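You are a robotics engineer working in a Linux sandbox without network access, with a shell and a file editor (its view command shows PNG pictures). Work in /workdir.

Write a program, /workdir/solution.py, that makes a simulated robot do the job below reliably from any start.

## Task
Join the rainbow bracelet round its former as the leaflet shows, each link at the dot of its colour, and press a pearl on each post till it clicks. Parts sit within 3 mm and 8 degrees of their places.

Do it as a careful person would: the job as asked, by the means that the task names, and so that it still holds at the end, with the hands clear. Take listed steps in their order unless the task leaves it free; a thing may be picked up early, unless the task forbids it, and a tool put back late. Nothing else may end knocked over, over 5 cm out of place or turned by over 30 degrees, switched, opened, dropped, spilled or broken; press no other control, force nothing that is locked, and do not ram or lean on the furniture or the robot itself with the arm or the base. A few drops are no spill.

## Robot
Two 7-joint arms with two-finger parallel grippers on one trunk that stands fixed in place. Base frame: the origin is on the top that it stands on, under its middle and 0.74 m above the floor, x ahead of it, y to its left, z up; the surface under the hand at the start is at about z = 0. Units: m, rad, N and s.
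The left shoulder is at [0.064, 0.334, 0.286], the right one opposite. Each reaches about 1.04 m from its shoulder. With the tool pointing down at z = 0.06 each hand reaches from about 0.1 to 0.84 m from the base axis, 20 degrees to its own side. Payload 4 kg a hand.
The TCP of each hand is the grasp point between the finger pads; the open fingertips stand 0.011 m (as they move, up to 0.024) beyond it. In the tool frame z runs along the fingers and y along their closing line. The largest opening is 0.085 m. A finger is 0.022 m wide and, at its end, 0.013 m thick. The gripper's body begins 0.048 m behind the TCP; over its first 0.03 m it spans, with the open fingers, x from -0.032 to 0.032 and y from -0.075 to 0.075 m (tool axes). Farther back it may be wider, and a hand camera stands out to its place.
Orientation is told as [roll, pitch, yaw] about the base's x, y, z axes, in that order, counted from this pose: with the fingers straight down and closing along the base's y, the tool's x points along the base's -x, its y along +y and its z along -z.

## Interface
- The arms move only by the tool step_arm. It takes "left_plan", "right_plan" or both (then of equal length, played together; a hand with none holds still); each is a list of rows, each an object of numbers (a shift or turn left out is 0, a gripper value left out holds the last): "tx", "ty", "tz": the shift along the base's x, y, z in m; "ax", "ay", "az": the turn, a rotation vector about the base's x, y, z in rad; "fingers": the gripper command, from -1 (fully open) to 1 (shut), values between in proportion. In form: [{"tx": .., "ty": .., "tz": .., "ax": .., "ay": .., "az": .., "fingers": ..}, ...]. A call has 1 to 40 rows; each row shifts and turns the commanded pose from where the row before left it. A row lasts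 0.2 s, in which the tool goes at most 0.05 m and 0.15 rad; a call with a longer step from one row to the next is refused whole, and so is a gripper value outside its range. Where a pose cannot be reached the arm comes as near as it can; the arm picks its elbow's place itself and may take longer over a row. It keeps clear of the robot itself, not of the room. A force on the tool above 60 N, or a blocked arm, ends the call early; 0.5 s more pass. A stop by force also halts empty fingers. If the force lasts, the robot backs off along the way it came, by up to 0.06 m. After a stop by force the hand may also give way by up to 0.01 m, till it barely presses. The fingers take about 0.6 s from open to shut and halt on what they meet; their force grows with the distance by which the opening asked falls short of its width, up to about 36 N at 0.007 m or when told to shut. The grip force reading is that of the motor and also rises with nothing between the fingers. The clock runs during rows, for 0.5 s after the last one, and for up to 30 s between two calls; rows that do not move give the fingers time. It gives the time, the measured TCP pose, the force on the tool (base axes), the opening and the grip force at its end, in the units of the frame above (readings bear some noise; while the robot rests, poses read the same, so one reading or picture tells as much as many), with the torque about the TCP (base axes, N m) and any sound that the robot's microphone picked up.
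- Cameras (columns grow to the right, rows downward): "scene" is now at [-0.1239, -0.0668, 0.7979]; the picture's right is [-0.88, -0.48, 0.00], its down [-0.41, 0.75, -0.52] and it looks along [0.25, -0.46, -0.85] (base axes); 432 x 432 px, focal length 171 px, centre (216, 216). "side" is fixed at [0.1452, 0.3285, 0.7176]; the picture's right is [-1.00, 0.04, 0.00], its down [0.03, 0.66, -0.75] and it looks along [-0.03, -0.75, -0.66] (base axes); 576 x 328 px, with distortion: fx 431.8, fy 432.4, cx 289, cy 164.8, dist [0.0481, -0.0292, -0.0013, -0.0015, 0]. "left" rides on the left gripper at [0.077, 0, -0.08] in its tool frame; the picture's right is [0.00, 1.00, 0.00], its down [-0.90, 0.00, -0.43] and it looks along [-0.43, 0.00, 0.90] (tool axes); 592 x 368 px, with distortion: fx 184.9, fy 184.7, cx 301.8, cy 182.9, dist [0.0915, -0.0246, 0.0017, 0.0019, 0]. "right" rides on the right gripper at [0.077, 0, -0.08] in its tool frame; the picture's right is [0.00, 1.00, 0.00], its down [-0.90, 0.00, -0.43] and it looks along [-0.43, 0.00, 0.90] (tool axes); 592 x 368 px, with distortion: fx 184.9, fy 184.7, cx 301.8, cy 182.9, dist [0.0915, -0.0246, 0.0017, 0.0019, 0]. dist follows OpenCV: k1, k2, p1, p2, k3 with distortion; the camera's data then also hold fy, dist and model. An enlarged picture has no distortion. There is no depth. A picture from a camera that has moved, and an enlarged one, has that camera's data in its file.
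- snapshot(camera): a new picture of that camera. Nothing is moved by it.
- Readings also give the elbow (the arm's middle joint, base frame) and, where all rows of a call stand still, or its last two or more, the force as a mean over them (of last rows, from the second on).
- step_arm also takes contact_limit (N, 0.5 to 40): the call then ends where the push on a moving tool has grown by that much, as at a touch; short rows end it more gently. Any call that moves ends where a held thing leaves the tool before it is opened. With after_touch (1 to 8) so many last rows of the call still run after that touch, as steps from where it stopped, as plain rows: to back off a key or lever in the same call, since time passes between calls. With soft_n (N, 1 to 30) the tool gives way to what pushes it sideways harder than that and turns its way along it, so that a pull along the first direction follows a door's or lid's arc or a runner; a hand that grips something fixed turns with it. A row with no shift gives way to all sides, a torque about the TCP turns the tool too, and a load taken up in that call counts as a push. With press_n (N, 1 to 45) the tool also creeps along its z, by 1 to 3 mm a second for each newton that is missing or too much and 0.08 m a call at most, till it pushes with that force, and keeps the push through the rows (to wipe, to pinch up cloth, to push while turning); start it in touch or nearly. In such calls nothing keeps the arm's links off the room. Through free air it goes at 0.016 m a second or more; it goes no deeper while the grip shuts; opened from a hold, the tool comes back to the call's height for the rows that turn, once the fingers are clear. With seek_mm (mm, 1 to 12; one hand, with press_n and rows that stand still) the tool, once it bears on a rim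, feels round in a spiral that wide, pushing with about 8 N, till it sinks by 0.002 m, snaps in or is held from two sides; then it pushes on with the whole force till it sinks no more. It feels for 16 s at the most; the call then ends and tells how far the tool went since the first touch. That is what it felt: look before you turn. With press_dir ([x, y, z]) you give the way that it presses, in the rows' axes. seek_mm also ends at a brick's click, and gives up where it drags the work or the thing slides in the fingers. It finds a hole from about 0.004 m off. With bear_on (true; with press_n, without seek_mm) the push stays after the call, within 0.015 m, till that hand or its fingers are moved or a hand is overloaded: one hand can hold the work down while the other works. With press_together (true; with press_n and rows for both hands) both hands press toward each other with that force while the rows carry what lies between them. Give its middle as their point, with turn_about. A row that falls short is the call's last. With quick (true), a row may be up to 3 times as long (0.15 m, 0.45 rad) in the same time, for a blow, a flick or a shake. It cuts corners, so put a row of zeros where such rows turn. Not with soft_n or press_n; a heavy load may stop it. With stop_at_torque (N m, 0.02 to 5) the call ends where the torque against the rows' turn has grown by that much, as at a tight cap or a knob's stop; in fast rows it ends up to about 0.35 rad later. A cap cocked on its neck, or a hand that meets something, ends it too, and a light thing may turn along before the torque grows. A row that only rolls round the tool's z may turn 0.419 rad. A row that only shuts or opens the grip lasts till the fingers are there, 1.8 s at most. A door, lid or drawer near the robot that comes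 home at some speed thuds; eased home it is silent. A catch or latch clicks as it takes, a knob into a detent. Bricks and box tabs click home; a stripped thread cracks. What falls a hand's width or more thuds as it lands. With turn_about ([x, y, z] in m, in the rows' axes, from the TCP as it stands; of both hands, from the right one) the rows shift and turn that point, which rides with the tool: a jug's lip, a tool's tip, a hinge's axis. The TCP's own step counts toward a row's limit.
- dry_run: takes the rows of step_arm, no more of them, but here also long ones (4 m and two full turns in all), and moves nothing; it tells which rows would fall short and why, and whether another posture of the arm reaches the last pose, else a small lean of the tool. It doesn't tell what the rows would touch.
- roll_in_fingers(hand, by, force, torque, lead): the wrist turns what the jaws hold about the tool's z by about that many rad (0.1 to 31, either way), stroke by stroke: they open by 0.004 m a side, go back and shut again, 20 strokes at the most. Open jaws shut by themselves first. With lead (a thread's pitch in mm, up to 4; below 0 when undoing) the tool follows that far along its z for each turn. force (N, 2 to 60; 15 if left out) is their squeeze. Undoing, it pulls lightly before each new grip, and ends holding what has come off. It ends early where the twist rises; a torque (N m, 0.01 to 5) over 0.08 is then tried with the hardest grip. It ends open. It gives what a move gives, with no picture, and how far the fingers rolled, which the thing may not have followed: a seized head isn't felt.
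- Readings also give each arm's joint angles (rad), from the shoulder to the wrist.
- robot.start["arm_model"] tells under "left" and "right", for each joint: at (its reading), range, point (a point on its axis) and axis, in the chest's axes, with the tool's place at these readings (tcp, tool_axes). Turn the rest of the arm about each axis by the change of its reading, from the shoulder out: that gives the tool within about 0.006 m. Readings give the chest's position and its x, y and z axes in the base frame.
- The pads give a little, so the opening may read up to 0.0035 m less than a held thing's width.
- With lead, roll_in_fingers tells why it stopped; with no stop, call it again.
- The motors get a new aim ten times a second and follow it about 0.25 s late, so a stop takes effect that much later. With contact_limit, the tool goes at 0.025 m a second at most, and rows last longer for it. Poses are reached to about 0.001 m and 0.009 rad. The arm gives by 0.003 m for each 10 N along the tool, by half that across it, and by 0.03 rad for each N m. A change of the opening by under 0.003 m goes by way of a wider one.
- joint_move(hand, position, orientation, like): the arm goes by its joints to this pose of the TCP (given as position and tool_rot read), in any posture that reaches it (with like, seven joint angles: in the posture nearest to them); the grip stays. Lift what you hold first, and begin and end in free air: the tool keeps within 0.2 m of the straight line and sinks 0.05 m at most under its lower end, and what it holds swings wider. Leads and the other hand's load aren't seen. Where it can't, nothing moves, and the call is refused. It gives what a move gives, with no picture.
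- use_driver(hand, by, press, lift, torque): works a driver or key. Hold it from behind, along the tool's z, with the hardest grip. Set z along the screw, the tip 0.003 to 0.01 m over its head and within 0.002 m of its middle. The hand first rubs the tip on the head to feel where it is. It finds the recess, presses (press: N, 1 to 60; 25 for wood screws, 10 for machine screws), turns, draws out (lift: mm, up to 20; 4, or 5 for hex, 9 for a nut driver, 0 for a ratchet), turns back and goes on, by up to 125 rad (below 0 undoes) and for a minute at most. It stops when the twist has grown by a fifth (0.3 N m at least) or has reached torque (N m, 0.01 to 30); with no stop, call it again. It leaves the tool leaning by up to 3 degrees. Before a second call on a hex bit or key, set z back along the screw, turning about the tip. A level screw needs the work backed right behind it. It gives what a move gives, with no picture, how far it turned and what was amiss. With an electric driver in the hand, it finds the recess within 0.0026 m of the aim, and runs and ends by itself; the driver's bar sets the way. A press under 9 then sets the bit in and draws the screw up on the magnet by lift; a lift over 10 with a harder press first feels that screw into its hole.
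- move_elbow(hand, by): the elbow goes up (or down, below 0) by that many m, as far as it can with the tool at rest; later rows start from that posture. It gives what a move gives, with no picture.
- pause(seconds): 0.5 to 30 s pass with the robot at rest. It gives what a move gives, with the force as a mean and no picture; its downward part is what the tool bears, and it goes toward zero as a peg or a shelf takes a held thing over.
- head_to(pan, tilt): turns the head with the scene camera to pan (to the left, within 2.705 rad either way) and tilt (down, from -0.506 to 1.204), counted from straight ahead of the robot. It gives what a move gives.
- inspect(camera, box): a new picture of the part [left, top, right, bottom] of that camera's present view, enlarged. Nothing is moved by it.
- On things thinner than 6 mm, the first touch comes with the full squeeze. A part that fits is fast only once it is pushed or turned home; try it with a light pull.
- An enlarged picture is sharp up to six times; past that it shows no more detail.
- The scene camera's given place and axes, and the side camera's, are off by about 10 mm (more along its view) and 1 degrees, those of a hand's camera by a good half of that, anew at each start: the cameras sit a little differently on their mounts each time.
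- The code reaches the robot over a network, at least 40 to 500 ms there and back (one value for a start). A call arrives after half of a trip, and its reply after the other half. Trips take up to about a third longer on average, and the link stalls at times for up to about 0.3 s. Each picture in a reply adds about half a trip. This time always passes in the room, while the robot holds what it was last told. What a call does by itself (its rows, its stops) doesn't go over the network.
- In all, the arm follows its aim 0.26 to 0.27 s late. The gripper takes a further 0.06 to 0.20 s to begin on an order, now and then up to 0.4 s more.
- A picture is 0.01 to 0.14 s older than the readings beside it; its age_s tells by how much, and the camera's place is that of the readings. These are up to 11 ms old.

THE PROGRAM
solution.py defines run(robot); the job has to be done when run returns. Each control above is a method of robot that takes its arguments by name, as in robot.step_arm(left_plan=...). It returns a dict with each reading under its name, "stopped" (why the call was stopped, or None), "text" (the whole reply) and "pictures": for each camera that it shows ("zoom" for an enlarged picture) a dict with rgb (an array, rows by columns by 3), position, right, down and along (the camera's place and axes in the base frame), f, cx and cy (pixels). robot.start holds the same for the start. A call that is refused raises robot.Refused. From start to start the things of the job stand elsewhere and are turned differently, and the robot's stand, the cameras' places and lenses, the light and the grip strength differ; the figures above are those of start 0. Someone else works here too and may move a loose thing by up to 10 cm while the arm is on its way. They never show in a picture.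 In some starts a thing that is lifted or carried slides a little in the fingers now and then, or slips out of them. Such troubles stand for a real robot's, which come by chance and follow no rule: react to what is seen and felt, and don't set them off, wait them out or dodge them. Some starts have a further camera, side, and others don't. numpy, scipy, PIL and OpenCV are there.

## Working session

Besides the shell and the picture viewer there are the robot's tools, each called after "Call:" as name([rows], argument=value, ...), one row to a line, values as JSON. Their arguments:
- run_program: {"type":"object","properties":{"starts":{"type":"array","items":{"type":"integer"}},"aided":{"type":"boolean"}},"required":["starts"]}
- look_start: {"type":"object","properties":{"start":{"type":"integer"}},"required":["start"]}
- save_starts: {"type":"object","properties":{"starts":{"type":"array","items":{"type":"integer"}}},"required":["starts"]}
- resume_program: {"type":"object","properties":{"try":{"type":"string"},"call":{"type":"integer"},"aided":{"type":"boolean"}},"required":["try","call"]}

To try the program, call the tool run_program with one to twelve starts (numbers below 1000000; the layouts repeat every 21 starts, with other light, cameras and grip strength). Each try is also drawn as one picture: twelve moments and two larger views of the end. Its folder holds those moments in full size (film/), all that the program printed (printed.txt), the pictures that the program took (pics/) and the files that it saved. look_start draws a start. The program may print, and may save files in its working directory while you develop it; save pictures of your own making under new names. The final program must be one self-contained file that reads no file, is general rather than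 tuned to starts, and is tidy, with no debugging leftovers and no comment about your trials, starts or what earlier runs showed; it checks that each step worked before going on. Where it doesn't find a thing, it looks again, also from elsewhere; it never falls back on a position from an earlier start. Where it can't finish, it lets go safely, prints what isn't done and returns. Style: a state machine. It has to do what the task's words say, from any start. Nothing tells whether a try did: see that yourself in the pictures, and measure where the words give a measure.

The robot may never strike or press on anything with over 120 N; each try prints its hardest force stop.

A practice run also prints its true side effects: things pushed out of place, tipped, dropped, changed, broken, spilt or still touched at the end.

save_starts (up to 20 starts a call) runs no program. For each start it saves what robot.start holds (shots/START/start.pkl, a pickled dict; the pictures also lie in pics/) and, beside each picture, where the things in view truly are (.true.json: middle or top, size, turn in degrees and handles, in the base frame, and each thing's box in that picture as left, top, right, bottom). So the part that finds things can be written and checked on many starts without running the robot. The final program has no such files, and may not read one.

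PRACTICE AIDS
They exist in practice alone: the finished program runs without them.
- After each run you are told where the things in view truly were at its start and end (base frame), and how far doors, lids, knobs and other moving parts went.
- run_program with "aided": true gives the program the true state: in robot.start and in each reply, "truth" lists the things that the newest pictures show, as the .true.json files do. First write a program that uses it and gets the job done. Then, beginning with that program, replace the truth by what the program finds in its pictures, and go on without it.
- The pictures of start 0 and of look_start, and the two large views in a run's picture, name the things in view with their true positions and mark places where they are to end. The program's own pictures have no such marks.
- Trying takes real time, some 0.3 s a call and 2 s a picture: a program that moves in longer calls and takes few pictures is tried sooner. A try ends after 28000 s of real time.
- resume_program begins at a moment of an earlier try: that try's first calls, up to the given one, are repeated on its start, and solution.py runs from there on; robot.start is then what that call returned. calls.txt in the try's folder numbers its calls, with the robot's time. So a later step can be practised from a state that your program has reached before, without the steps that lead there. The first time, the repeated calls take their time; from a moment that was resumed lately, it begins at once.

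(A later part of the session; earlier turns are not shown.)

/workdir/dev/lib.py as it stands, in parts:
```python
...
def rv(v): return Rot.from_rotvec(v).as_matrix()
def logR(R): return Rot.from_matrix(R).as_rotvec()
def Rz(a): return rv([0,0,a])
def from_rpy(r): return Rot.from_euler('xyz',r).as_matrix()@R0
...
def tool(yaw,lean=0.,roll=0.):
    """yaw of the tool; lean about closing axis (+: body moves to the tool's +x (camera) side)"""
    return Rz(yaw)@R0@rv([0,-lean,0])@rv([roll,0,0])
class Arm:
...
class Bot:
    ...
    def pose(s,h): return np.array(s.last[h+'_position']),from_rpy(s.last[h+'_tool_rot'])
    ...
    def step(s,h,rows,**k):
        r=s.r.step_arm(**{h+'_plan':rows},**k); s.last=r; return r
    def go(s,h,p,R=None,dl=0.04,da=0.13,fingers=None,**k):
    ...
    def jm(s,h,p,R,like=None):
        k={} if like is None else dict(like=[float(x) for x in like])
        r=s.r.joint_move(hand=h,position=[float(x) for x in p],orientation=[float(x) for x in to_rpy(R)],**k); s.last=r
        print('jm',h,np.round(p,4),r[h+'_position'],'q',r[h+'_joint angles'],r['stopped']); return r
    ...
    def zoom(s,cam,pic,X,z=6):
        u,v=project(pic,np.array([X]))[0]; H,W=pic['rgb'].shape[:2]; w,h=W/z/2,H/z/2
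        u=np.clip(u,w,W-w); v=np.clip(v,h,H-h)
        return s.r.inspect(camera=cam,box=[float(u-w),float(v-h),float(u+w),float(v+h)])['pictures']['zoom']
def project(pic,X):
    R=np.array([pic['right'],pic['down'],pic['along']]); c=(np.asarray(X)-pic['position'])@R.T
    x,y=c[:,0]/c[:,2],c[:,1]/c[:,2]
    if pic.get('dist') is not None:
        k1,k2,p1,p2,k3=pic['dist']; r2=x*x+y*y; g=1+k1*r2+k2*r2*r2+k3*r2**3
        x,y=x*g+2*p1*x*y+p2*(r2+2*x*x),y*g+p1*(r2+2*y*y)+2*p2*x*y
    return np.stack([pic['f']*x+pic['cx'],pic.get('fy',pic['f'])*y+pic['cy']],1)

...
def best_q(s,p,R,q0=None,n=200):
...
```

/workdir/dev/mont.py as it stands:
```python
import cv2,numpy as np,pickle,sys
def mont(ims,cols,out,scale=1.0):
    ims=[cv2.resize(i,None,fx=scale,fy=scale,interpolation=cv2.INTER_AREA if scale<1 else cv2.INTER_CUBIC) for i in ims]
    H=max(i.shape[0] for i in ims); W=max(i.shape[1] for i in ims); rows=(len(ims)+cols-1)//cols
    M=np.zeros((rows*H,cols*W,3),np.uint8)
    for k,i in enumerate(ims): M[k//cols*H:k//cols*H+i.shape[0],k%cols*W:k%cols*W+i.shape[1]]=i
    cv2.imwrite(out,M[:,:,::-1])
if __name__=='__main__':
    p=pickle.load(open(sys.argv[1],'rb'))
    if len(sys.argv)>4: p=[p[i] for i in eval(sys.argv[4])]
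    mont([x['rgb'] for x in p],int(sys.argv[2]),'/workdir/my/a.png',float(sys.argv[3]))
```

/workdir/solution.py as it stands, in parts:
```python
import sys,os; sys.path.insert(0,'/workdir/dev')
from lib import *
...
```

```bash
cd /workdir; sed -n 3,22p runs/010_start8/printed.txt | cut -c1-130; python3 -c "
import pickle,sys; sys.path.insert(0,'dev')
from lib import *
D=pickle.load(open('runs/010_start8/cal.pkl','rb'))
M=[]
for d in D:
    p=np.array(d['read']['left_position']);R=from_rpy(d['read']['left_tool_rot']);c=d['pic']
    Rc=np.array([c['right'],c['down'],c['along']]).T
    m=R.T@Rc
    M.append(np.r_[R.T@(c['position']-p)*1e3,logR(m@np.array([[0,1,0],[-0.9025,0,-0.4307],[-0.4307,0,0.9025]]))*1e3])
M=np.array(M);print(np.round(M,2));print(M.mean(0),M.std(0))
print({k:v for k,v in D[0]['zoom'].items() if k!='rgb'})
"
```

```text
go left [0.4644 0.05   0.0767] err [0.9 0.  0.2] [-0.002  0.007  0.001] q [0.206, 1.044, -0.6, 1.182, 0.255, 1.398, 2.412] stop No
moved [0.4653, 0.05, 0.0769] [-0.002, 0.443, 0.0] [-0.4, 0.8, 0.9] 21.1
pause [0.4648, 0.0502, 0.0768] [-0.002, 0.44, 0.0] [0.6, 0.3, 1.3] 22.7
pause [0.4648, 0.0502, 0.0768] [-0.002, 0.44, 0.0] [0.1, 0.0, 1.1] 24.2
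pause [0.4648, 0.0502, 0.0768] [-0.002, 0.44, 0.0] [-0.2, -0.1, 0.4] 25.8
zero row [0.4648, 0.0502, 0.0768] [-0.002, 0.44, 0.0] [-0.5, -0.6, 0.0] 27.0
0.0005 [0.4656, 0.0508, 0.0769] [-0.002, 0.44, 0.0] [0.2, 0.2, 0.3] 28.3
0.0005 [0.4663, 0.0518, 0.077] [-0.002, 0.44, 0.0] [-0.2, -0.3, 0.4] 29.5
0.0005 [0.4662, 0.0517, 0.077] [-0.002, 0.44, 0.0] [-0.2, 0.2, -0.9] 30.8
-0.0005 [0.4662, 0.0517, 0.077] [-0.002, 0.44, 0.0] [0.0, 0.2, -1.0] 32.1
-0.0005 [0.4654, 0.0516, 0.0766] [-0.002, 0.44, 0.0] [0.4, -0.4, 0.3] 33.3
0.0002 [0.4654, 0.0517, 0.0766] [-0.002, 0.44, 0.0] [-0.7, -0.2, -0.4] 34.6
0.0002 [0.4654, 0.0517, 0.0766] [-0.002, 0.44, 0.0] [-0.2, -0.4, 0.1] 35.8
0.002 [0.4673, 0.0532, 0.0767] [-0.002, 0.44, 0.0] [0.3, -0.3, 0.5] 37.2
-0.002 [0.4652, 0.0514, 0.0769] [-0.002, 0.44, 0.0] [0.1, 0.1, 0.0] 38.4
pause [0.4654, 0.0515, 0.0769] [-0.002, 0.44, 0.0] [0.3, 0.1, -0.1] 40.1
go left [0.408  0.05   0.1395] err [ 0.3  0.3 -0.6] [0.002 0.    0.003] q [0.291, 0.593, -0.578, 1.744, 0.394, 0.923, 2.105] stop 
moved [0.4083, 0.0503, 0.1389] [0.002, 0.0, 0.003] [0.8, -0.4, -0.3] 44.4
pause [0.4092, 0.0492, 0.1386] [0.0, 0.0, 0.002] [0.1, -0.2, -0.4] 46.1
go left [0.4085 0.05   0.0823] err [0.5 1.  0.5] [-0.002  0.     0.001] q [0.794, 0.541, -0.077, 2.087, 0.841, 0.407, 1.522] stop 
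[[ 7.688e+01 -6.000e-02 -8.019e+01 -1.800e-01  1.670e+00  3.600e-01]
 [ 7.700e+01  2.500e-01 -8.040e+01 -6.700e-01  1.430e+00  3.100e-01]
 [ 7.649e+01  3.400e-01 -8.019e+01 -1.700e+00  2.030e+00 -4.100e-01]
 [ 7.747e+01  4.300e-01 -8.022e+01  8.600e-01  9.600e-01  6.100e-01]
 [ 7.728e+01  5.500e-01 -8.057e+01  1.750e+00  2.280e+00 -7.300e-01]
 [ 7.731e+01  3.300e-01 -8.007e+01  1.440e+00  7.800e-01  6.700e-01]
 [ 7.747e+01  4.000e-02 -8.026e+01  1.520e+00  4.000e-01  5.700e-01]
 [ 7.752e+01 -1.000e-01 -8.045e+01  8.700e-01 -1.100e-01  1.030e+00]
 [ 7.733e+01  2.000e-02 -8.039e+01  1.430e+00 -2.400e-01 -9.500e-01]
 [ 7.750e+01 -4.100e-01 -8.020e+01 -1.900e-01 -1.140e+00  7.800e-01]
 [ 7.687e+01 -1.600e-01 -8.057e+01  1.110e+00  5.800e-01 -9.000e-01]
 [ 7.671e+01 -2.800e-01 -8.006e+01  1.340e+00 -3.900e-01  9.000e-02]
 [ 7.670e+01 -1.600e-01 -8.058e+01 -2.640e+00 -4.800e-01 -1.100e-01]
 [ 7.666e+01  2.200e-01 -8.037e+01 -1.090e+00  3.800e-01 -5.200e-01]
 [ 7.611e+01  2.000e-02 -8.037e+01 -1.400e-01  1.040e+00  2.800e-01]]
[ 7.70204321e+01  6.85739508e-02 -8.03253321e+01  2.46455904e-01
  6.12398975e-01  7.21731929e-02] [0.41760946 0.26672774 0.1667965  1.28263545 0.94897379 0.61960934]
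{'position': array([0.43  , 0.0516, 0.1822]), 'right': array([-5.0e-04,  1.0e+00, -1.8e-03]), 'down': array([1.0e+00, 5.0e-04, 3.6e-03]), 'along': array([ 0.0036, -0.0018, -1.    ]), 'f': 437.6, 'cx': 300.0, 'cy': 189.3, 'age_s': 0.056}
```

```bash
cd /workdir; cat > dev/cal1.py <<'E'
import pickle,sys; sys.path.insert(0,'/workdir/dev')
from lib import *
from mont import mont
from scipy.optimize import least_squares
D=pickle.load(open('/workdir/runs/010_start8/cal.pkl','rb'))
def corr(pic,d):
    Rc=np.array([pic['right'],pic['down'],pic['along']]).T; U,_,V=np.linalg.svd(Rc); Rc=U@V
    q=dict(pic); q['position']=pic['position']+Rc@d[:3]; R=Rc@rv(d[3:6]); q['right'],q['down'],q['along']=R.T; return q
def dots(x): 
    a=x[3]-np.arange(6)*np.pi/3
    return np.stack([x[0]+x[4]*np.cos(a),x[1]+x[4]*np.sin(a),np.full(6,x[2])],1)
def blobs(pic):
    hsv=cv2.cvtColor(pic['rgb'],cv2.COLOR_RGB2HSV).astype(int); H,S,V=hsv.transpose(2,0,1)
    M={1:(H>5)&(H<13)&(S>165),2:(H>21)&(H<32)&(S>140),3:(H>45)&(H<80)&(S>60),4:(H>107)&(H<120)&(S>110),5:(H>128)&(H<145)&(S>90)}
    out={}
    for k,m in M.items():
        n,l,st,c=cv2.connectedComponentsWithStats(m.astype(np.uint8))
        out[k]=[c[i] for i in range(1,n) if st[i,4]>100]
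    return out
x0=np.r_[0.4296,0.05,0.012,np.pi,0.054,np.zeros(6)]
obs=[]
for i,d in enumerate(D):
    pr=project(d['zoom'],dots(x0)); B=blobs(d['zoom'])
    for k,cs in B.items():
        if cs:
            c=min(cs,key=lambda c:np.linalg.norm(c-pr[k]))
            if np.linalg.norm(c-pr[k])<45: obs.append((i,k,c))
def res(x): 
    P=[project(corr(d['zoom'],x[5:]),dots(x)) for d in D]
    return np.concatenate([P[i][k]-c for i,k,c in obs])
s=least_squares(res,x0,loss='soft_l1',f_scale=0.5,x_scale=0.01); x=s.x; print(len(obs),np.round(x,5),np.median(np.abs(s.fun)))
def edges(pic,uv,n,w):
    t=np.arange(-w,w+0.01,0.25); im=cv2.GaussianBlur(pic['rgb'].astype(np.float32),(0,0),0.7)
    g=uv[:,None]+n[:,None]*t[None,:,None]
    pr=cv2.remap(im,g[...,0].astype(np.float32),g[...,1].astype(np.float32),cv2.INTER_CUBIC)
    G=np.linalg.norm(pr[:,4:]-pr[:,:-4],axis=2); j=G.argmax(1)
    W=np.maximum(0,G-0.6*G.max(1,keepdims=True))*(np.abs(np.arange(G.shape[1])-j[:,None])<8)
    return (W*t[2:-2]).sum(1)/(W.sum(1)+1e-9),G.max(1)
A=np.linspace(0,2*np.pi,24,endpoint=False); U=np.stack([np.cos(A),np.sin(A),0*A],1); T=np.stack([-np.sin(A),np.cos(A),0*A],1)
def ring(x,dt=0): return (dots(x)[:,None]+x[11]*U+dt*T).reshape(-1,3)
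x=np.r_[x,0.005]
for it in range(3):
    O=[]
    for d in D:
        p=corr(d['zoom'],x[5:11]); uv=project(p,ring(x)); t=project(p,ring(x,1e-4))-uv; t/=np.linalg.norm(t,axis=1)[:,None]; n=t[:,::-1]*[1,-1]
        o,g=edges(p,uv,n,3); ok=(g>8)&(uv[:,0]>5)&(uv[:,0]<586)&(uv[:,1]>5)&(uv[:,1]<362)
        O.append((uv+n*o[:,None],n,ok))
    def res2(x,cat=True):
        r=[((project(corr(d['zoom'],x[5:11]),ring(x))-m)*n).sum(1)[ok] for d,(m,n,ok) in zip(D,O)]
        return np.concatenate(r) if cat else r
    s=least_squares(res2,x,loss='cauchy',f_scale=0.3,x_scale=0.01); x=s.x; print(np.round(x,5),np.median(np.abs(s.fun)))
print([round(float(np.median(np.abs(r))),2) for r in res2(x,False)])
# per view plane shift
for d,(m,n,ok) in zip(D,O):
    f=lambda e:((project(corr(d['zoom'],x[5:11]),ring(x)+e)-m)*n).sum(1)[ok]
    s=least_squares(f,np.zeros(3),loss='cauchy',f_scale=0.3,x_scale=0.001); print(np.round(s.x*1e3,2),round(np.median(np.abs(s.fun)),2),end='; ')
pickle.dump(x,open('/workdir/dev/cal8.pkl','wb'))
E
python3 dev/cal1.py
```

```text
74 [ 4.29890e-01  5.05000e-02  1.26100e-02  3.13879e+00  5.19900e-02
  1.01000e-03 -3.17000e-03  7.90000e-03 -1.21900e-02  5.56000e-03
  2.96000e-03] 0.2156570539865612
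[ 4.29870e-01  5.05100e-02  1.27000e-02  3.13938e+00  5.20800e-02
  1.00000e-03 -3.32000e-03  7.53000e-03 -1.27800e-02  5.63000e-03
  2.43000e-03  5.45000e-03] 0.2245309784693301
[ 4.29870e-01  5.05200e-02  1.27100e-02  3.13939e+00  5.20800e-02
  9.80000e-04 -3.33000e-03  7.52000e-03 -1.28300e-02  5.70000e-03
  2.43000e-03  5.45000e-03] 0.23634638440858047
[ 4.29870e-01  5.05200e-02  1.27100e-02  3.13937e+00  5.20800e-02
  9.80000e-04 -3.32000e-03  7.52000e-03 -1.28200e-02  5.69000e-03
  2.45000e-03  5.45000e-03] 0.23418721694373845
[0.96, 0.23, 0.3, 0.27, 0.12, 0.67, 0.12, 0.28, 0.19, 0.29, 0.27, 0.14, 0.11, 0.21, 0.23]
[-0.18 -0.44 -0.13] 0.07; [ 0.08 -0.13 -0.08] 0.1; [ 0.14  0.09 -0.24] 0.21; [-0.02 -0.15 -0.04] 0.1; [ 0.05 -0.04 -0.11] 0.1; [-0.02  0.05 -0.42] 0.17; [ 0.02 -0.01  0.12] 0.09; [-0.05  0.13 -0.06] 0.09; [ 0.13 -0.04 -0.  ] 0.13; [ 0.17 -0.01  0.04] 0.1; [-0.11 -0.12 -0.05] 0.1; [-0.07  0.07 -0.04] 0.1; [ 0.04  0.03 -0.03] 0.08; [-0.12 -0.03  0.06] 0.08; [-0.05 -0.08  0.25] 0.13; 
```

```bash
cd /workdir
cat > solution.py <<'E'
import sys,os; sys.path.insert(0,'/workdir/dev')
from lib import *
def run(robot):
    b=Bot(robot); t=time.time()
    L=Arm(robot.start['arm_model']['left'])
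    b.go('right',[0.35,-0.35,0.36])
    data=[]
    def aim(X,yaw,lean,d):
        R=tool(np.radians(yaw),np.radians(lean))
        dirn=R@np.array([-0.35,0,0.937]); cam=np.array(X)-d*dirn
        return cam-R@np.array([0.0773,0,-0.0802]),R
    def shot(name,X,z=6):
        b.last=robot.pause(seconds=0.7)
        pic=robot.snapshot(camera='left')['pictures']['left']
        x=pickle.load(open('/workdir/dev/cal8.pkl','rb'))[5:11]
        Rc=np.array([pic['right'],pic['down'],pic['along']]).T
        q=dict(pic); q['position']=pic['position']+Rc@x[:3]; q['right'],q['down'],q['along']=(Rc@rv(x[3:6])).T
        data.append(dict(name=name,read={k:v for k,v in b.last.items() if k.startswith('left_')},pic=pic,zoom=b.zoom('left',q,X,z)))
    for name,X,views in (('purple',[0.423,0.285,0.011],((-145,-20,0.17),(-145,45,0.16),(-55,20,0.16))),('blue',[0.406,0.191,0.015],((-137,-20,0.17),(-137,40,0.16))),
        ('pearl',[0.313,0.161,0.011],((-180,-20,0.17),(-180,45,0.16))),('former',[0.445,0.05,0.015],((-180,50,0.17),(-90,45,0.17)))):
      for yaw,lean,d in views:
        p,R=aim(X,yaw,lean,d); p2=p+[0,0,0.12]
        b.jm('left',p2,R,best_q(L,p2,R,b.q('left')))
        b.go('left',p,R); shot(name,X)
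        b.go('left',p2,R)
    for f in (1,0.7,0.0):
        b.step('left',[dict(fingers=f)]*4); p,R=b.pose('left'); shot('fing',p+R@[0,0,0.012],4)
        print(b.last['left_opening'])
    pickle.dump(data,open('parts.pkl','wb'))
E
```

```text
(no output)
```

Call:
run_program(starts=[8])

```text
start 8: the program crashed; ended at 89 s after 44 calls; force stops 0; side effects: none; picture: runs/011_start8/film.png
truly, at the start (base frame, m): bracelet link middle [0.457, 0.209, 0.011], turned 178.0 degrees; bracelet link middle [0.315, -0.125, 0.015], turned -179.0 degrees; bracelet link middle [0.401, -0.165, 0.011], turned 24.0 degrees; bracelet link middle [0.406, 0.191, 0.015], turned -137.0 degrees; bracelet link middle [0.423, 0.285, 0.011], turned -145.0 degrees; pearl cap middle [0.317, -0.039, 0.011], turned 91.0 degrees; pearl cap middle [0.316, 0.011, 0.011], turned 91.0 degrees; pearl cap middle [0.315, 0.061, 0.011], turned 91.0 degrees; pearl cap middle [0.314, 0.111, 0.011], turned 91.0 degrees; pearl cap middle [0.313, 0.161, 0.011], turned 91.0 degrees; pearl cap middle [0.312, 0.211, 0.011], turned 91.0 degrees; rainbow bracelet leaflet middle [0.169, -0.023, 0.133], turned 89.0 degrees; starter link middle [0.396, 0.05, 0.027], turned -180.0 degrees; felt pearl pad middle [0.315, 0.086, 0.003], turned 91.0 degrees
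truly, at the end (base frame, m): bracelet link middle [0.457, 0.209, 0.011], turned 178.0 degrees; bracelet link middle [0.315, -0.125, 0.015], turned -179.0 degrees; bracelet link middle [0.401, -0.165, 0.011], turned 24.0 degrees; bracelet link middle [0.475, 0.148, 0.015], turned -137.0 degrees; bracelet link middle [0.423, 0.285, 0.011], turned -145.0 degrees; pearl cap middle [0.317, -0.039, 0.011], turned 91.0 degrees; pearl cap middle [0.316, 0.011, 0.011], turned 91.0 degrees; pearl cap middle [0.315, 0.061, 0.011], turned 91.0 degrees; pearl cap middle [0.314, 0.111, 0.011], turned 91.0 degrees; pearl cap middle [0.313, 0.161, 0.011], turned 91.0 degrees; pearl cap middle [0.312, 0.211, 0.011], turned 91.0 degrees; felt pearl pad middle [0.315, 0.086, 0.003], turned 91.0 degrees; starter link middle [0.396, 0.05, 0.027], turned -180.0 degrees; rainbow bracelet leaflet middle [0.169, -0.023, 0.133], turned 89.0 degrees
587] stop None
go left [0.4208 0.2881 0.2038] err [-2.7 -0.6  1.8] [-0.001 -0.005 -0.002] q [-0.44, 0.164, -0.325, 2.129, -0.393, 0.724, -1.777] stop None
jm left [0.374  0.1611 0.2032] [0.3739, 0.1606, 0.2032] q [0.492, 0.253, -0.361, 2.025, 0.543, 0.96, -1.93] None
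go left [0.374  0.1611 0.0832] err [0.2 0.1 0.6] [0.006 0.    0.004] q [0.634, 0.51, -0.213, 2.18, 0.827, 0.641, -2.292] stop None
go left [0.374  0.1611 0.2032] err [-1.8 -0.  -0.9] [-0.004  0.002 -0.001] q [0.515, 0.25, -0.335, 2.03, 0.532, 0.953, -1.922] stop None
jm left [0.4268 0.2104 0.2021] [0.4268, 0.2103, 0.2021] q [-0.251, 0.691, -0.365, 1.518, -0.274, 1.464, -0.742] None
go left [0.4268 0.2104 0.0821] err [0.4 0.3 0.1] [ 0.    -0.003  0.005] q [-0.23, 0.88, -0.321, 1.611, -0.251, 1.199, -0.644] stop None
go left [0.4268 0.2104 0.2021] err [-1.   0.3  0.6] [ 0.001 -0.001 -0.003] q [-0.237, 0.681, -0.339, 1.527, -0.286, 1.464, -0.726] stop None
jm left [0.2692 0.161  0.1992] [0.2694, 0.1611, 0.1994] q [-0.19, -0.126, -1.063, 2.375, 0.272, 0.62, -1.087] None
go left [0.2692 0.161  0.0792] err [-0.1 -0.9 37.8] [0.007 0.004 0.003] q [0.023, 0.721, -1.496, 2.527, 1.306, 1.131, -2.466] stop None
go left [0.2692 0.161  0.1992] err [ 0.1  0.  -1. ] [-0.003  0.     0.001] q [-0.3, 0.625, -1.883, 2.377, 1.011, 1.258, -2.135] stop None
jm left [0.3472 0.161  0.1954] [0.3473, 0.1613, 0.195] q [0.141, 0.756, -0.309, 1.468, -0.103, 1.667, -0.421] None
go left [0.3472 0.161  0.0754] err [ 2.2 -0.2 -0.2] [ 0.001  0.006 -0.002] q [0.162, 0.958, -0.271, 1.517, -0.065, 1.428, -0.374] stop None
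go left [0.3472 0.161  0.1954] err [ 0.9  1.7 -1.6] [ 0.001 -0.003  0.002] q [0.148, 0.752, -0.291, 1.47, -0.106, 1.663, -0.41] stop None
Traceback (most recent call last):
  File "solution.py", line 23, in run
    b.jm('left',p2,R,best_q(L,p2,R,b.q('left')))
    ~~~~^^^^^^^^^^^^^^^^^^^^^^^^^^^^^^^^^^^^^^^^
  File "/workdir/dev/lib.py", line 46, in jm
    r=s.r.joint_move(hand=h,position=[float(x) for x in p],orientation=[float(x) for x in to_rpy(R)],**k); s.last=r
Refused: it found no way there; nothing moved
```

```bash
cd /workdir; cat >> dev/lib.py <<'E'
import json,glob
def load_pics(run,kind='zoom'):
    out=[]
    for f in sorted(glob.glob(f'/workdir/runs/{run}/pics/*_{kind}.png')):
        d=json.load(open(f[:-3]+'json')); d={k:(np.array(v) if isinstance(v,list) else v) for k,v in d.items()}
        d['rgb']=cv2.imread(f)[:,:,::-1].copy(); d['file']=f; out.append(d)
    return out
E
python3 -c "
import sys; sys.path.insert(0,'dev')
from lib import *
from mont import mont
P=load_pics('011_start8'); D=pickle.load(open('runs/010_start8/cal.pkl','rb'))
mont([p['rgb'] for p in P]+[D[2]['red']['rgb'],D[5]['red']['rgb']],3,'my/a.png')"
```

```text
(no output)
```

View /workdir/my/a.png

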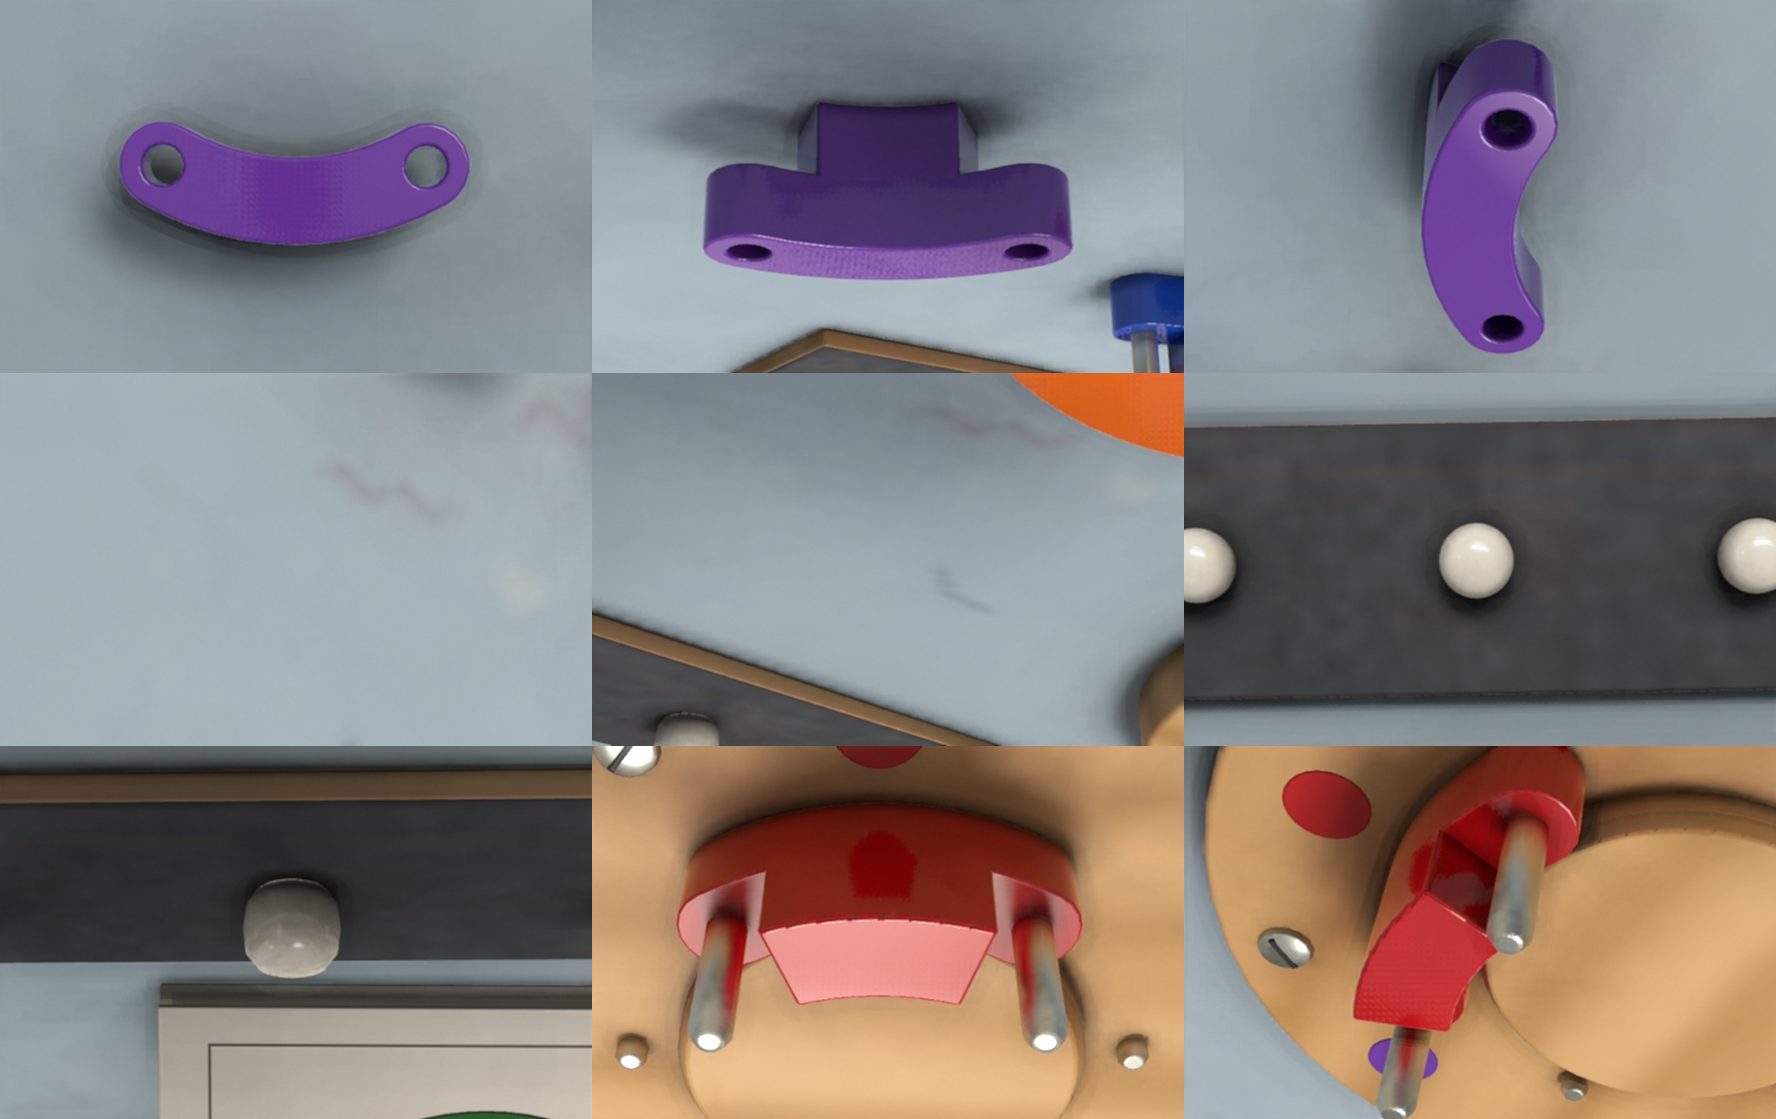

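```bash
cd /workdir; cat > dev/dims.py <<'E'
import pickle,sys; sys.path.insert(0,'/workdir/dev')
from lib import *
from mont import mont
from scipy.optimize import least_squares
cal=pickle.load(open('/workdir/dev/cal8.pkl','rb'))
def corr(pic,d):
    Rc=np.array([pic['right'],pic['down'],pic['along']]).T; U,_,V=np.linalg.svd(Rc); Rc=U@V
    q=dict(pic); q['position']=pic['position']+Rc@d[:3]; R=Rc@rv(d[3:6]); q['right'],q['down'],q['along']=R.T; return q
def pol(r,a,z): a,r,z=np.broadcast_arrays(a,r,z); return np.stack([r*np.cos(a),r*np.sin(a),z],-1)
def curves(d,post,cam):
    R,w,al,h1,H,rp,hp,rt,ch=d; a30=np.pi/6; C=[]
    zt=(0,h1) if post else (h1,H)
    def arc(r,a0,a1,z,n): C.append(pol(r,np.linspace(a0,a1,n),z))
    def line(p,q,n): C.append(np.linspace(p,q,n))
    for r in (R-w,R+w):
        for z in (0,H): arc(r,-al,al,z,12)
    for s in (-1,1):
        c=pol(R,s*a30,0.)
        for z in zt:
            for r in (R-w,R+w): arc(r,s*al,s*a30,z,6)
            C.append(c+pol(w,s*(a30+np.linspace(0,np.pi,14)),z))
        zb=H if post else 0
        line(pol(R-w,s*al,zb),pol(R+w,s*al,zb),8); line(pol(R-w,s*al,h1),pol(R+w,s*al,h1),8)
        for r in (R-w,R+w): line(pol(r,s*al,zb),pol(r,s*al,h1),8)
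        v=cam-c; az=np.arctan2(v[1],v[0]); D=np.hypot(*v[:2])
        for k in (-1,1):
            a=az+k*np.arccos(min(1,w/D)); line(c+pol(w,a,zt[0]),c+pol(w,a,zt[1]),8)
            if post: a=az+k*np.arccos(min(1,rp/D)); line(c+pol(rp,a,h1),c+pol(rp,a,hp-ch),12)
        A=np.linspace(0,2*np.pi,17)
        if post: C.append(c+pol(rt,A,hp)); C.append(c+pol(rp,az+np.linspace(-1.4,1.4,8),h1))
        else: C.append(c+pol(rp,A,H))
    P=np.concatenate([(c[1:]+c[:-1])/2 for c in C]); T=np.concatenate([c[1:]-c[:-1] for c in C])
    return P,T/np.linalg.norm(T,axis=1)[:,None]
def sdf(d,post,X):
    R,w,al,h1,H,rp,hp,rt,ch=d; x,y,z=X[...,0],np.abs(X[...,1]),X[...,2]; a=np.arctan2(y,x); r=np.hypot(x,y)
    dp=np.hypot(x-R*np.cos(np.pi/6),y-R/2); ring=np.abs(r-R)-w
    zt=(0,h1) if post else (h1,H)
    tab=np.maximum(np.where(a<np.pi/6,ring,dp-w),np.maximum(zt[0]-z,z-zt[1]))
    body=np.maximum(np.maximum(ring,(a-al)*r),np.maximum(-z,z-H))
    s=np.minimum(tab,body)
    return np.minimum(s,np.maximum(dp-rp,np.maximum(-z,z-hp+ch))) if post else np.maximum(s,rp-dp)
def visible(d,post,P,cam):
    v=cam-P; v/=np.linalg.norm(v,axis=1)[:,None]; t=np.arange(0.0005,0.05,0.0007)
    return sdf(d,post,P[:,None]+v[:,None]*t[:,None]).min(1)>-0.00012
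def edges(pic,uv,n,w):
    t=np.arange(-w,w+0.01,0.25); im=cv2.GaussianBlur(pic['rgb'].astype(np.float32),(0,0),0.7)
    g=uv[:,None]+n[:,None]*t[None,:,None]
    pr=cv2.remap(im,g[...,0].astype(np.float32),g[...,1].astype(np.float32),cv2.INTER_CUBIC)
    G=np.linalg.norm(pr[:,4:]-pr[:,:-4],axis=2); j=G.argmax(1)
    W=np.maximum(0,G-0.6*G.max(1,keepdims=True))*(np.abs(np.arange(G.shape[1])-j[:,None])<8)
    return (W*t[2:-2]).sum(1)/(W.sum(1)+1e-9),G.max(1)*((j>0)&(j<G.shape[1]-1))
def fit(pics,post,pose,d,name):
    pics=[corr(p,cal[5:11]) for p in pics]; n=len(pics); x=np.r_[d,pose,np.zeros(3*n)]; x0=x.copy()
    def world(x,i):
        Rm=Rz(x[12]); t=x[9:12]+x[13+3*i:16+3*i]; cam=(pics[i]['position']-t)@Rm
        P,T=curves(x[:9],post,cam); return P@Rm.T+t,T@Rm.T,P,cam
    for w in (14,10,7,5,4,3,3):
        O=[]
        for i,p in enumerate(pics):
            X,T,P,cam=world(x,i); uv=project(p,X); t=project(p,X+1e-4*T)-uv; ln=np.linalg.norm(t,axis=1); nn=t[:,::-1]*[1,-1]/ln[:,None]
            o,g=edges(p,uv,nn,w); vis=visible(x[:9],post,P,cam); ok=(g>7)&(uv>5).all(1)&(uv<[586,362]).all(1)&vis&(ln>0.2)
            O.append((uv+nn*o[:,None],nn,ok,vis))
        def res(x): return np.concatenate([((project(p,world(x,i)[0])-m)*nn).sum(1)[ok] for i,(p,(m,nn,ok,_)) in enumerate(zip(pics,O))]+[x[13:]/1e-4,(x[:9]-x0[:9])/np.r_[1,1,100,1,1,1,1,1,.01]/(1e-4 if w>7 else 2e-3)])
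        s=least_squares(res,x,loss='cauchy',f_scale=w/6,x_scale=0.001,max_nfev=15); x=s.x
    print(name,'R,w,al,h1,H,rp,hp,rt,ch',np.round(x[:9]*1e3,2),np.degrees(x[2]),np.round(x[9:13],5),np.median(np.abs(s.fun)))
    ims=[]
    for i,p in enumerate(pics):
        im=p['rgb'].copy()
        for u in project(p,world(x,i)[0])[O[i][3]]: cv2.circle(im,(int(u[0]*16),int(u[1]*16)),12,(0,255,0),-1,cv2.LINE_AA,4)
        ims.append(im)
    return ims
if __name__=='__main__':
    D=pickle.load(open('/workdir/runs/010_start8/cal.pkl','rb')); P=load_pics('011_start8')
    a=fit([D[i]['red'] for i in (1,2,3,5,6,8,11,12,14)],True,[cal[0],cal[1],0.0125,cal[3]],[.036,.006,np.radians(18),.010,.021,.00225,.029,.0014,.001],'red')
    y=np.radians(-145)
    b=fit(P[:3],False,[0.423-0.0336*np.cos(y),0.2853-0.0336*np.sin(y),0.0003,y],[.036,.006,np.radians(18),.011,.021,.0028,.029,.0014,.001],'purple')
    pe=cv2.resize(P[6]['rgb'][115:245,190:400],None,fx=2.8,fy=2.8,interpolation=cv2.INTER_CUBIC)
    mont([a[1],a[3],b[0],b[1],b[2],pe],3,'/workdir/my/a.png')
E
python3 dev/dims.py
```

```text
red R,w,al,h1,H,rp,hp,rt,ch [ 35.99   5.89 313.05  10.19  20.36   2.48  28.75   1.54   1.  ] 17.936541372965134 [0.42995 0.05049 0.01305 3.14008] 0.44362426432310703
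purple R,w,al,h1,H,rp,hp,rt,ch [ 35.83   5.92 313.08  10.63  20.48   3.03  29.     1.4    1.  ] 17.937982631486076 [ 4.51040e-01  3.04550e-01  1.22000e-03 -2.53587e+00] 0.3964214497367981
```

View /workdir/my/a.png

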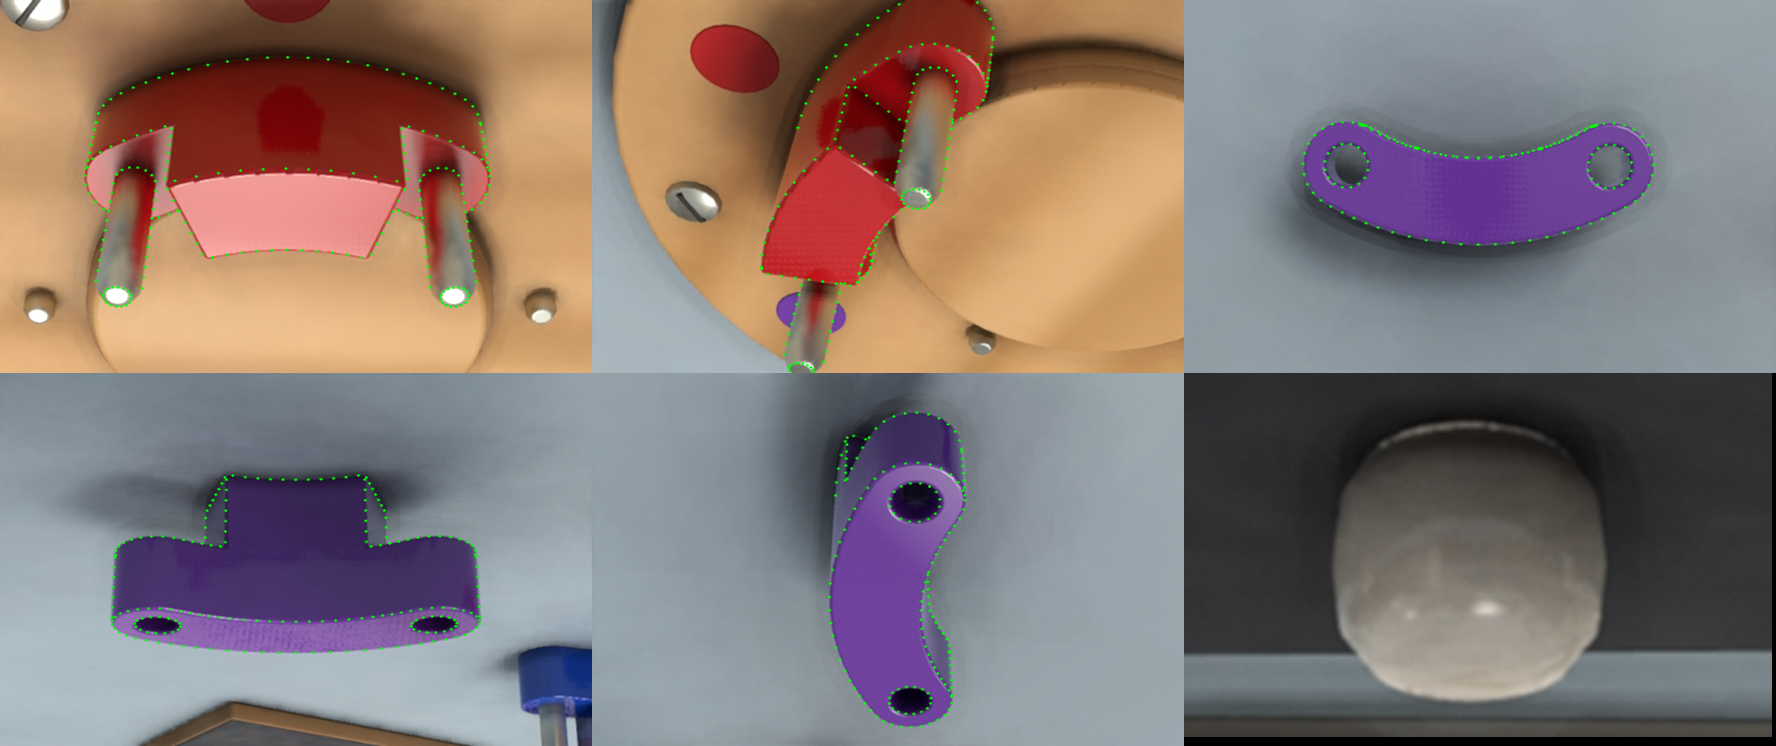

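```bash
cd /workdir
cat > dev/dims2.py <<'E'
from dims import *
D=pickle.load(open('/workdir/runs/010_start8/cal.pkl','rb')); P=load_pics('011_start8')
pics=[corr(d['zoom'],cal[5:11]) for d in D[1:]]
A=np.linspace(0,2*np.pi,40,endpoint=False)
def fitc(cs,r,z,ws):
    x=np.array([r,z,0,0])
    pts=lambda x,da=0: np.concatenate([np.r_[c+x[2:],0]+pol(x[0],A+da,x[1]) for c in cs])
    for w in ws:
        O=[]
        for p in pics:
            uv=project(p,pts(x)); t=project(p,pts(x,1e-3))-uv; n=t[:,::-1]*[1,-1]/np.linalg.norm(t,axis=1)[:,None]; o,g=edges(p,uv,n,w); O.append((uv+n*o[:,None],n,(g>8)&(uv>5).all(1)&(uv<[586,362]).all(1)))
        s=least_squares(lambda x:np.concatenate([((project(p,pts(x))-m)*n).sum(1)[ok] for p,(m,n,ok) in zip(pics,O)]),x,loss='cauchy',f_scale=0.5,x_scale=1e-3); x=s.x
    print(np.round(x*1e3,2),np.median(np.abs(s.fun))); return pts(x)
C=cal[:2]
a=fitc([C],0.0275,0.018,(5,4,3,2,2)); b=fitc([C],0.066,0.0127,(8,5,4,3,2))
c=fitc([C+0.036*np.array([np.cos(t),np.sin(t)]) for t in cal[3]+np.radians([90,150,210,270])],0.0014,0.0167,(4,3,2,2))
ims=[]
for i in (1,):
    im=pics[i]['rgb'].copy()
    for u in project(pics[i],np.r_[a,b,c[::5]]): cv2.circle(im,(int(u[0]*16),int(u[1]*16)),8,(0,255,0),-1,cv2.LINE_AA,4)
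    ims.append(im)
# pearl: surface of revolution
pp=[corr(p,cal[5:11]) for p in P[5:7]]
prof=np.array([[4.7,0],[5.9,1.5],[6.4,3],[6.5,5],[6.4,7],[5.5,9],[3.5,10.5],[0.1,11.2]])*1e-3
from scipy.spatial import ConvexHull
def sil(p,x):
    X=np.concatenate([x[:3]+pol(r,A,z) for r,z in zip(x[3:],prof[:,1])]); uv=project(p,X); h=ConvexHull(uv); return uv[h.vertices]
M=[]
for p in pp:
    c0=project(p,np.array([[0.313,0.1612,0.0115]]))[0]; n=np.stack([np.cos(A),np.sin(A)],1); o,g=edges(p,c0+n*(37 if p is pp[0] else 49),n,9); M.append((c0+n*((37 if p is pp[0] else 49)+o)[:,None])[g>10])
def res(x): return np.r_[np.concatenate([[cv2.pointPolygonTest((sil(p,x)*100).astype(np.float32),(float(u[0]*100),float(u[1]*100)),True)/100 for u in m] for p,m in zip(pp,M)]),(x[3:]-prof[:,0])/1e-3]
s=least_squares(res,np.r_[0.313,0.1612,0.006,prof[:,0]],loss='cauchy',f_scale=0.5,x_scale=1e-3,diff_step=None,jac=lambda x:np.stack([(res(x+2e-5*e)-res(x-2e-5*e))/4e-5 for e in np.eye(11)],1)); print(np.round(s.x*1e3,2),np.median(np.abs(s.fun)))
im=pp[1]['rgb'].copy(); cv2.polylines(im,[(sil(pp[1],s.x)*16).astype(np.int32)],True,(0,255,0),1,cv2.LINE_AA,4); ims.append(cv2.resize(im[115:245,190:400],None,fx=2.8,fy=2.8))
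# fingers in plain picture
d=D[4]; p=corr(d['pic'],cal[5:11]); Rc=np.array([d['pic']['right'],d['pic']['down'],d['pic']['along']]).T
Rt=Rc@np.array([[0,1,0],[-0.9025,0,-0.4307],[-0.4307,0,0.9025]]); t=d['pic']['position']-Rt@[0.077,0,-0.0803]
im=cv2.resize(p['rgb'],None,fx=4,fy=4,interpolation=cv2.INTER_CUBIC); im=(255*(im/255.)**0.6).astype(np.uint8)
for sgn in (-1,1):
    for y in (0.0427,0.0557):
        q=np.array([[0.011,y,0.011],[-0.011,y,0.011],[-0.011,y,-0.0265],[0.011,y,-0.0265]])*[1,sgn,1]
        cv2.polylines(im,[((project(p,q@Rt.T+t)+0.5)*4*16).astype(np.int32)],True,(0,255,0),1,cv2.LINE_AA,4)
ims.append(im[820:1300,380:972]);ims.append(im[820:1300,1430:2022])
mont(ims,2,'/workdir/my/a.png')
E
cd dev; python3 dims2.py
```

```text
[ 2.742e+01  1.840e+01  3.000e-02 -1.000e-02] 0.2346679462101557
[ 6.579e+01  1.180e+01  4.000e-02 -1.000e-02] 0.26484383589078064
[ 1.430e+00  1.518e+01  1.400e-01 -1.000e-02] 0.24621935259047495
[3.1281e+02 1.6170e+02 5.3100e+00 4.5500e+00 6.1400e+00 6.5300e+00
 6.6400e+00 6.6200e+00 6.0800e+00 4.7800e+00 1.0000e-01] 0.17236961756240138
```

View /workdir/my/a.png

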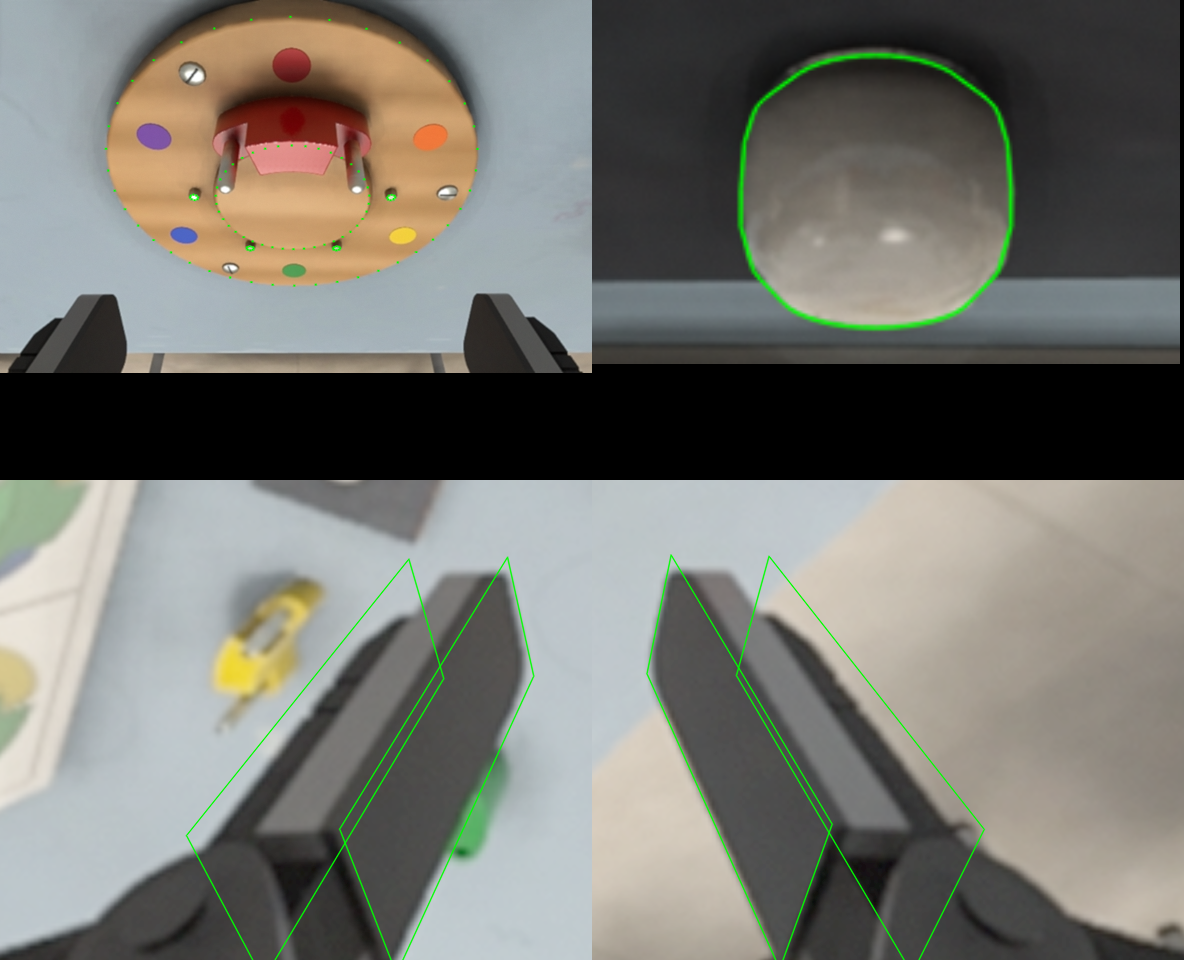

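```bash
cd /workdir
cat > dev/cols.py <<'E'
from lib import *
import colorsys
names=['orange','yellow','green','blue','purple']; S={k:[] for k in names+['table','wood','floor','pearl','felt','red']}
for d in sorted(glob.glob('/workdir/shots/*')):
    s=pickle.load(open(d+'/start.pkl','rb'))
    for cam,p in s['pictures'].items():
        T=json.load(open(f'{d}/pics/000_{cam}.true.json'))['things']; hsv=cv2.cvtColor(p['rgb'].astype(np.float32)/255,cv2.COLOR_RGB2HSV)
        L=[t for t in T if t['name']=='bracelet link']
        if len(L)==5:
            for n,t in zip(names,L):
                if 'box' not in t: continue
                l,u,r,b=t['box']; x=hsv[u:b,l:r].reshape(-1,3)
                if len(x)<40: continue
                c=x[:,1]*x[:,2]; x=x[c>=np.percentile(c,85)]; S[n].append(np.median(x,0))
                x=hsv[max(0,u-6):b+6,max(0,l-6):r+6]; x=np.r_[x[0],x[-1],x[:,0],x[:,-1]]; S['table'].append(np.median(x,0))
        for t in T:
            if 'box' not in t: continue
            l,u,r,b=t['box']
            if t['name']=='starter link':
                a=np.radians(t['yaw']); c=np.array(t['centre'])-0.04*np.array([np.cos(a),np.sin(a),0.25]); uv=project(p,c[None])[0].astype(int)
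                if 3<uv[1]<hsv.shape[0]-3 and 3<uv[0]<hsv.shape[1]-3: S['wood'].append(np.median(hsv[uv[1]-2:uv[1]+3,uv[0]-2:uv[0]+3].reshape(-1,3),0))
            if t['name']=='pearl cap' and r-l>8:
                x=hsv[u:b,l:r].reshape(-1,3); S['pearl'].append(np.median(x[x[:,2]>=np.percentile(x[:,2],70)],0)); S['felt'].append(np.median(x[x[:,2]<=np.percentile(x[:,2],20)],0))
        if cam=='scene': S['floor'].append(np.median(hsv[300:400,380:].reshape(-1,3),0))
for k,v in S.items():
    if v: v=np.array(v); print(k,len(v),*[np.round(np.percentile(v[:,i],[1,10,50,90,99]),2 if i else 0) for i in range(3)])
E
cd dev; python3 cols.py
```

```text
Traceback (most recent call last):
  File "/workdir/dev/cols.py", line 23, in <module>
    x=hsv[u:b,l:r].reshape(-1,3); S['pearl'].append(np.median(x[x[:,2]>=np.percentile(x[:,2],70)],0)); S['felt'].append(np.median(x[x[:,2]<=np.percentile(x[:,2],20)],0))
                                                                        ~~~~~~~~~~~~~^^^^^^^^^^^
IndexError: index -1 is out of bounds for axis 0 with size 0
```

```bash
cd /workdir/dev; sed -i "s/and r-l>8:/and r-l>8 and b-u>5 and u>=0 and l>=0 and b<hsv.shape[0] and r<hsv.shape[1]:/" cols.py; python3 cols.py 2>&1 | tail -12
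```

```text
Traceback (most recent call last):
  File "/workdir/dev/cols.py", line 15, in <module>
    x=hsv[max(0,u-6):b+6,max(0,l-6):r+6]; x=np.r_[x[0],x[-1],x[:,0],x[:,-1]]; S['table'].append(np.median(x,0))
                                                             ~^^^^^
IndexError: index 0 is out of bounds for axis 1 with size 0
```

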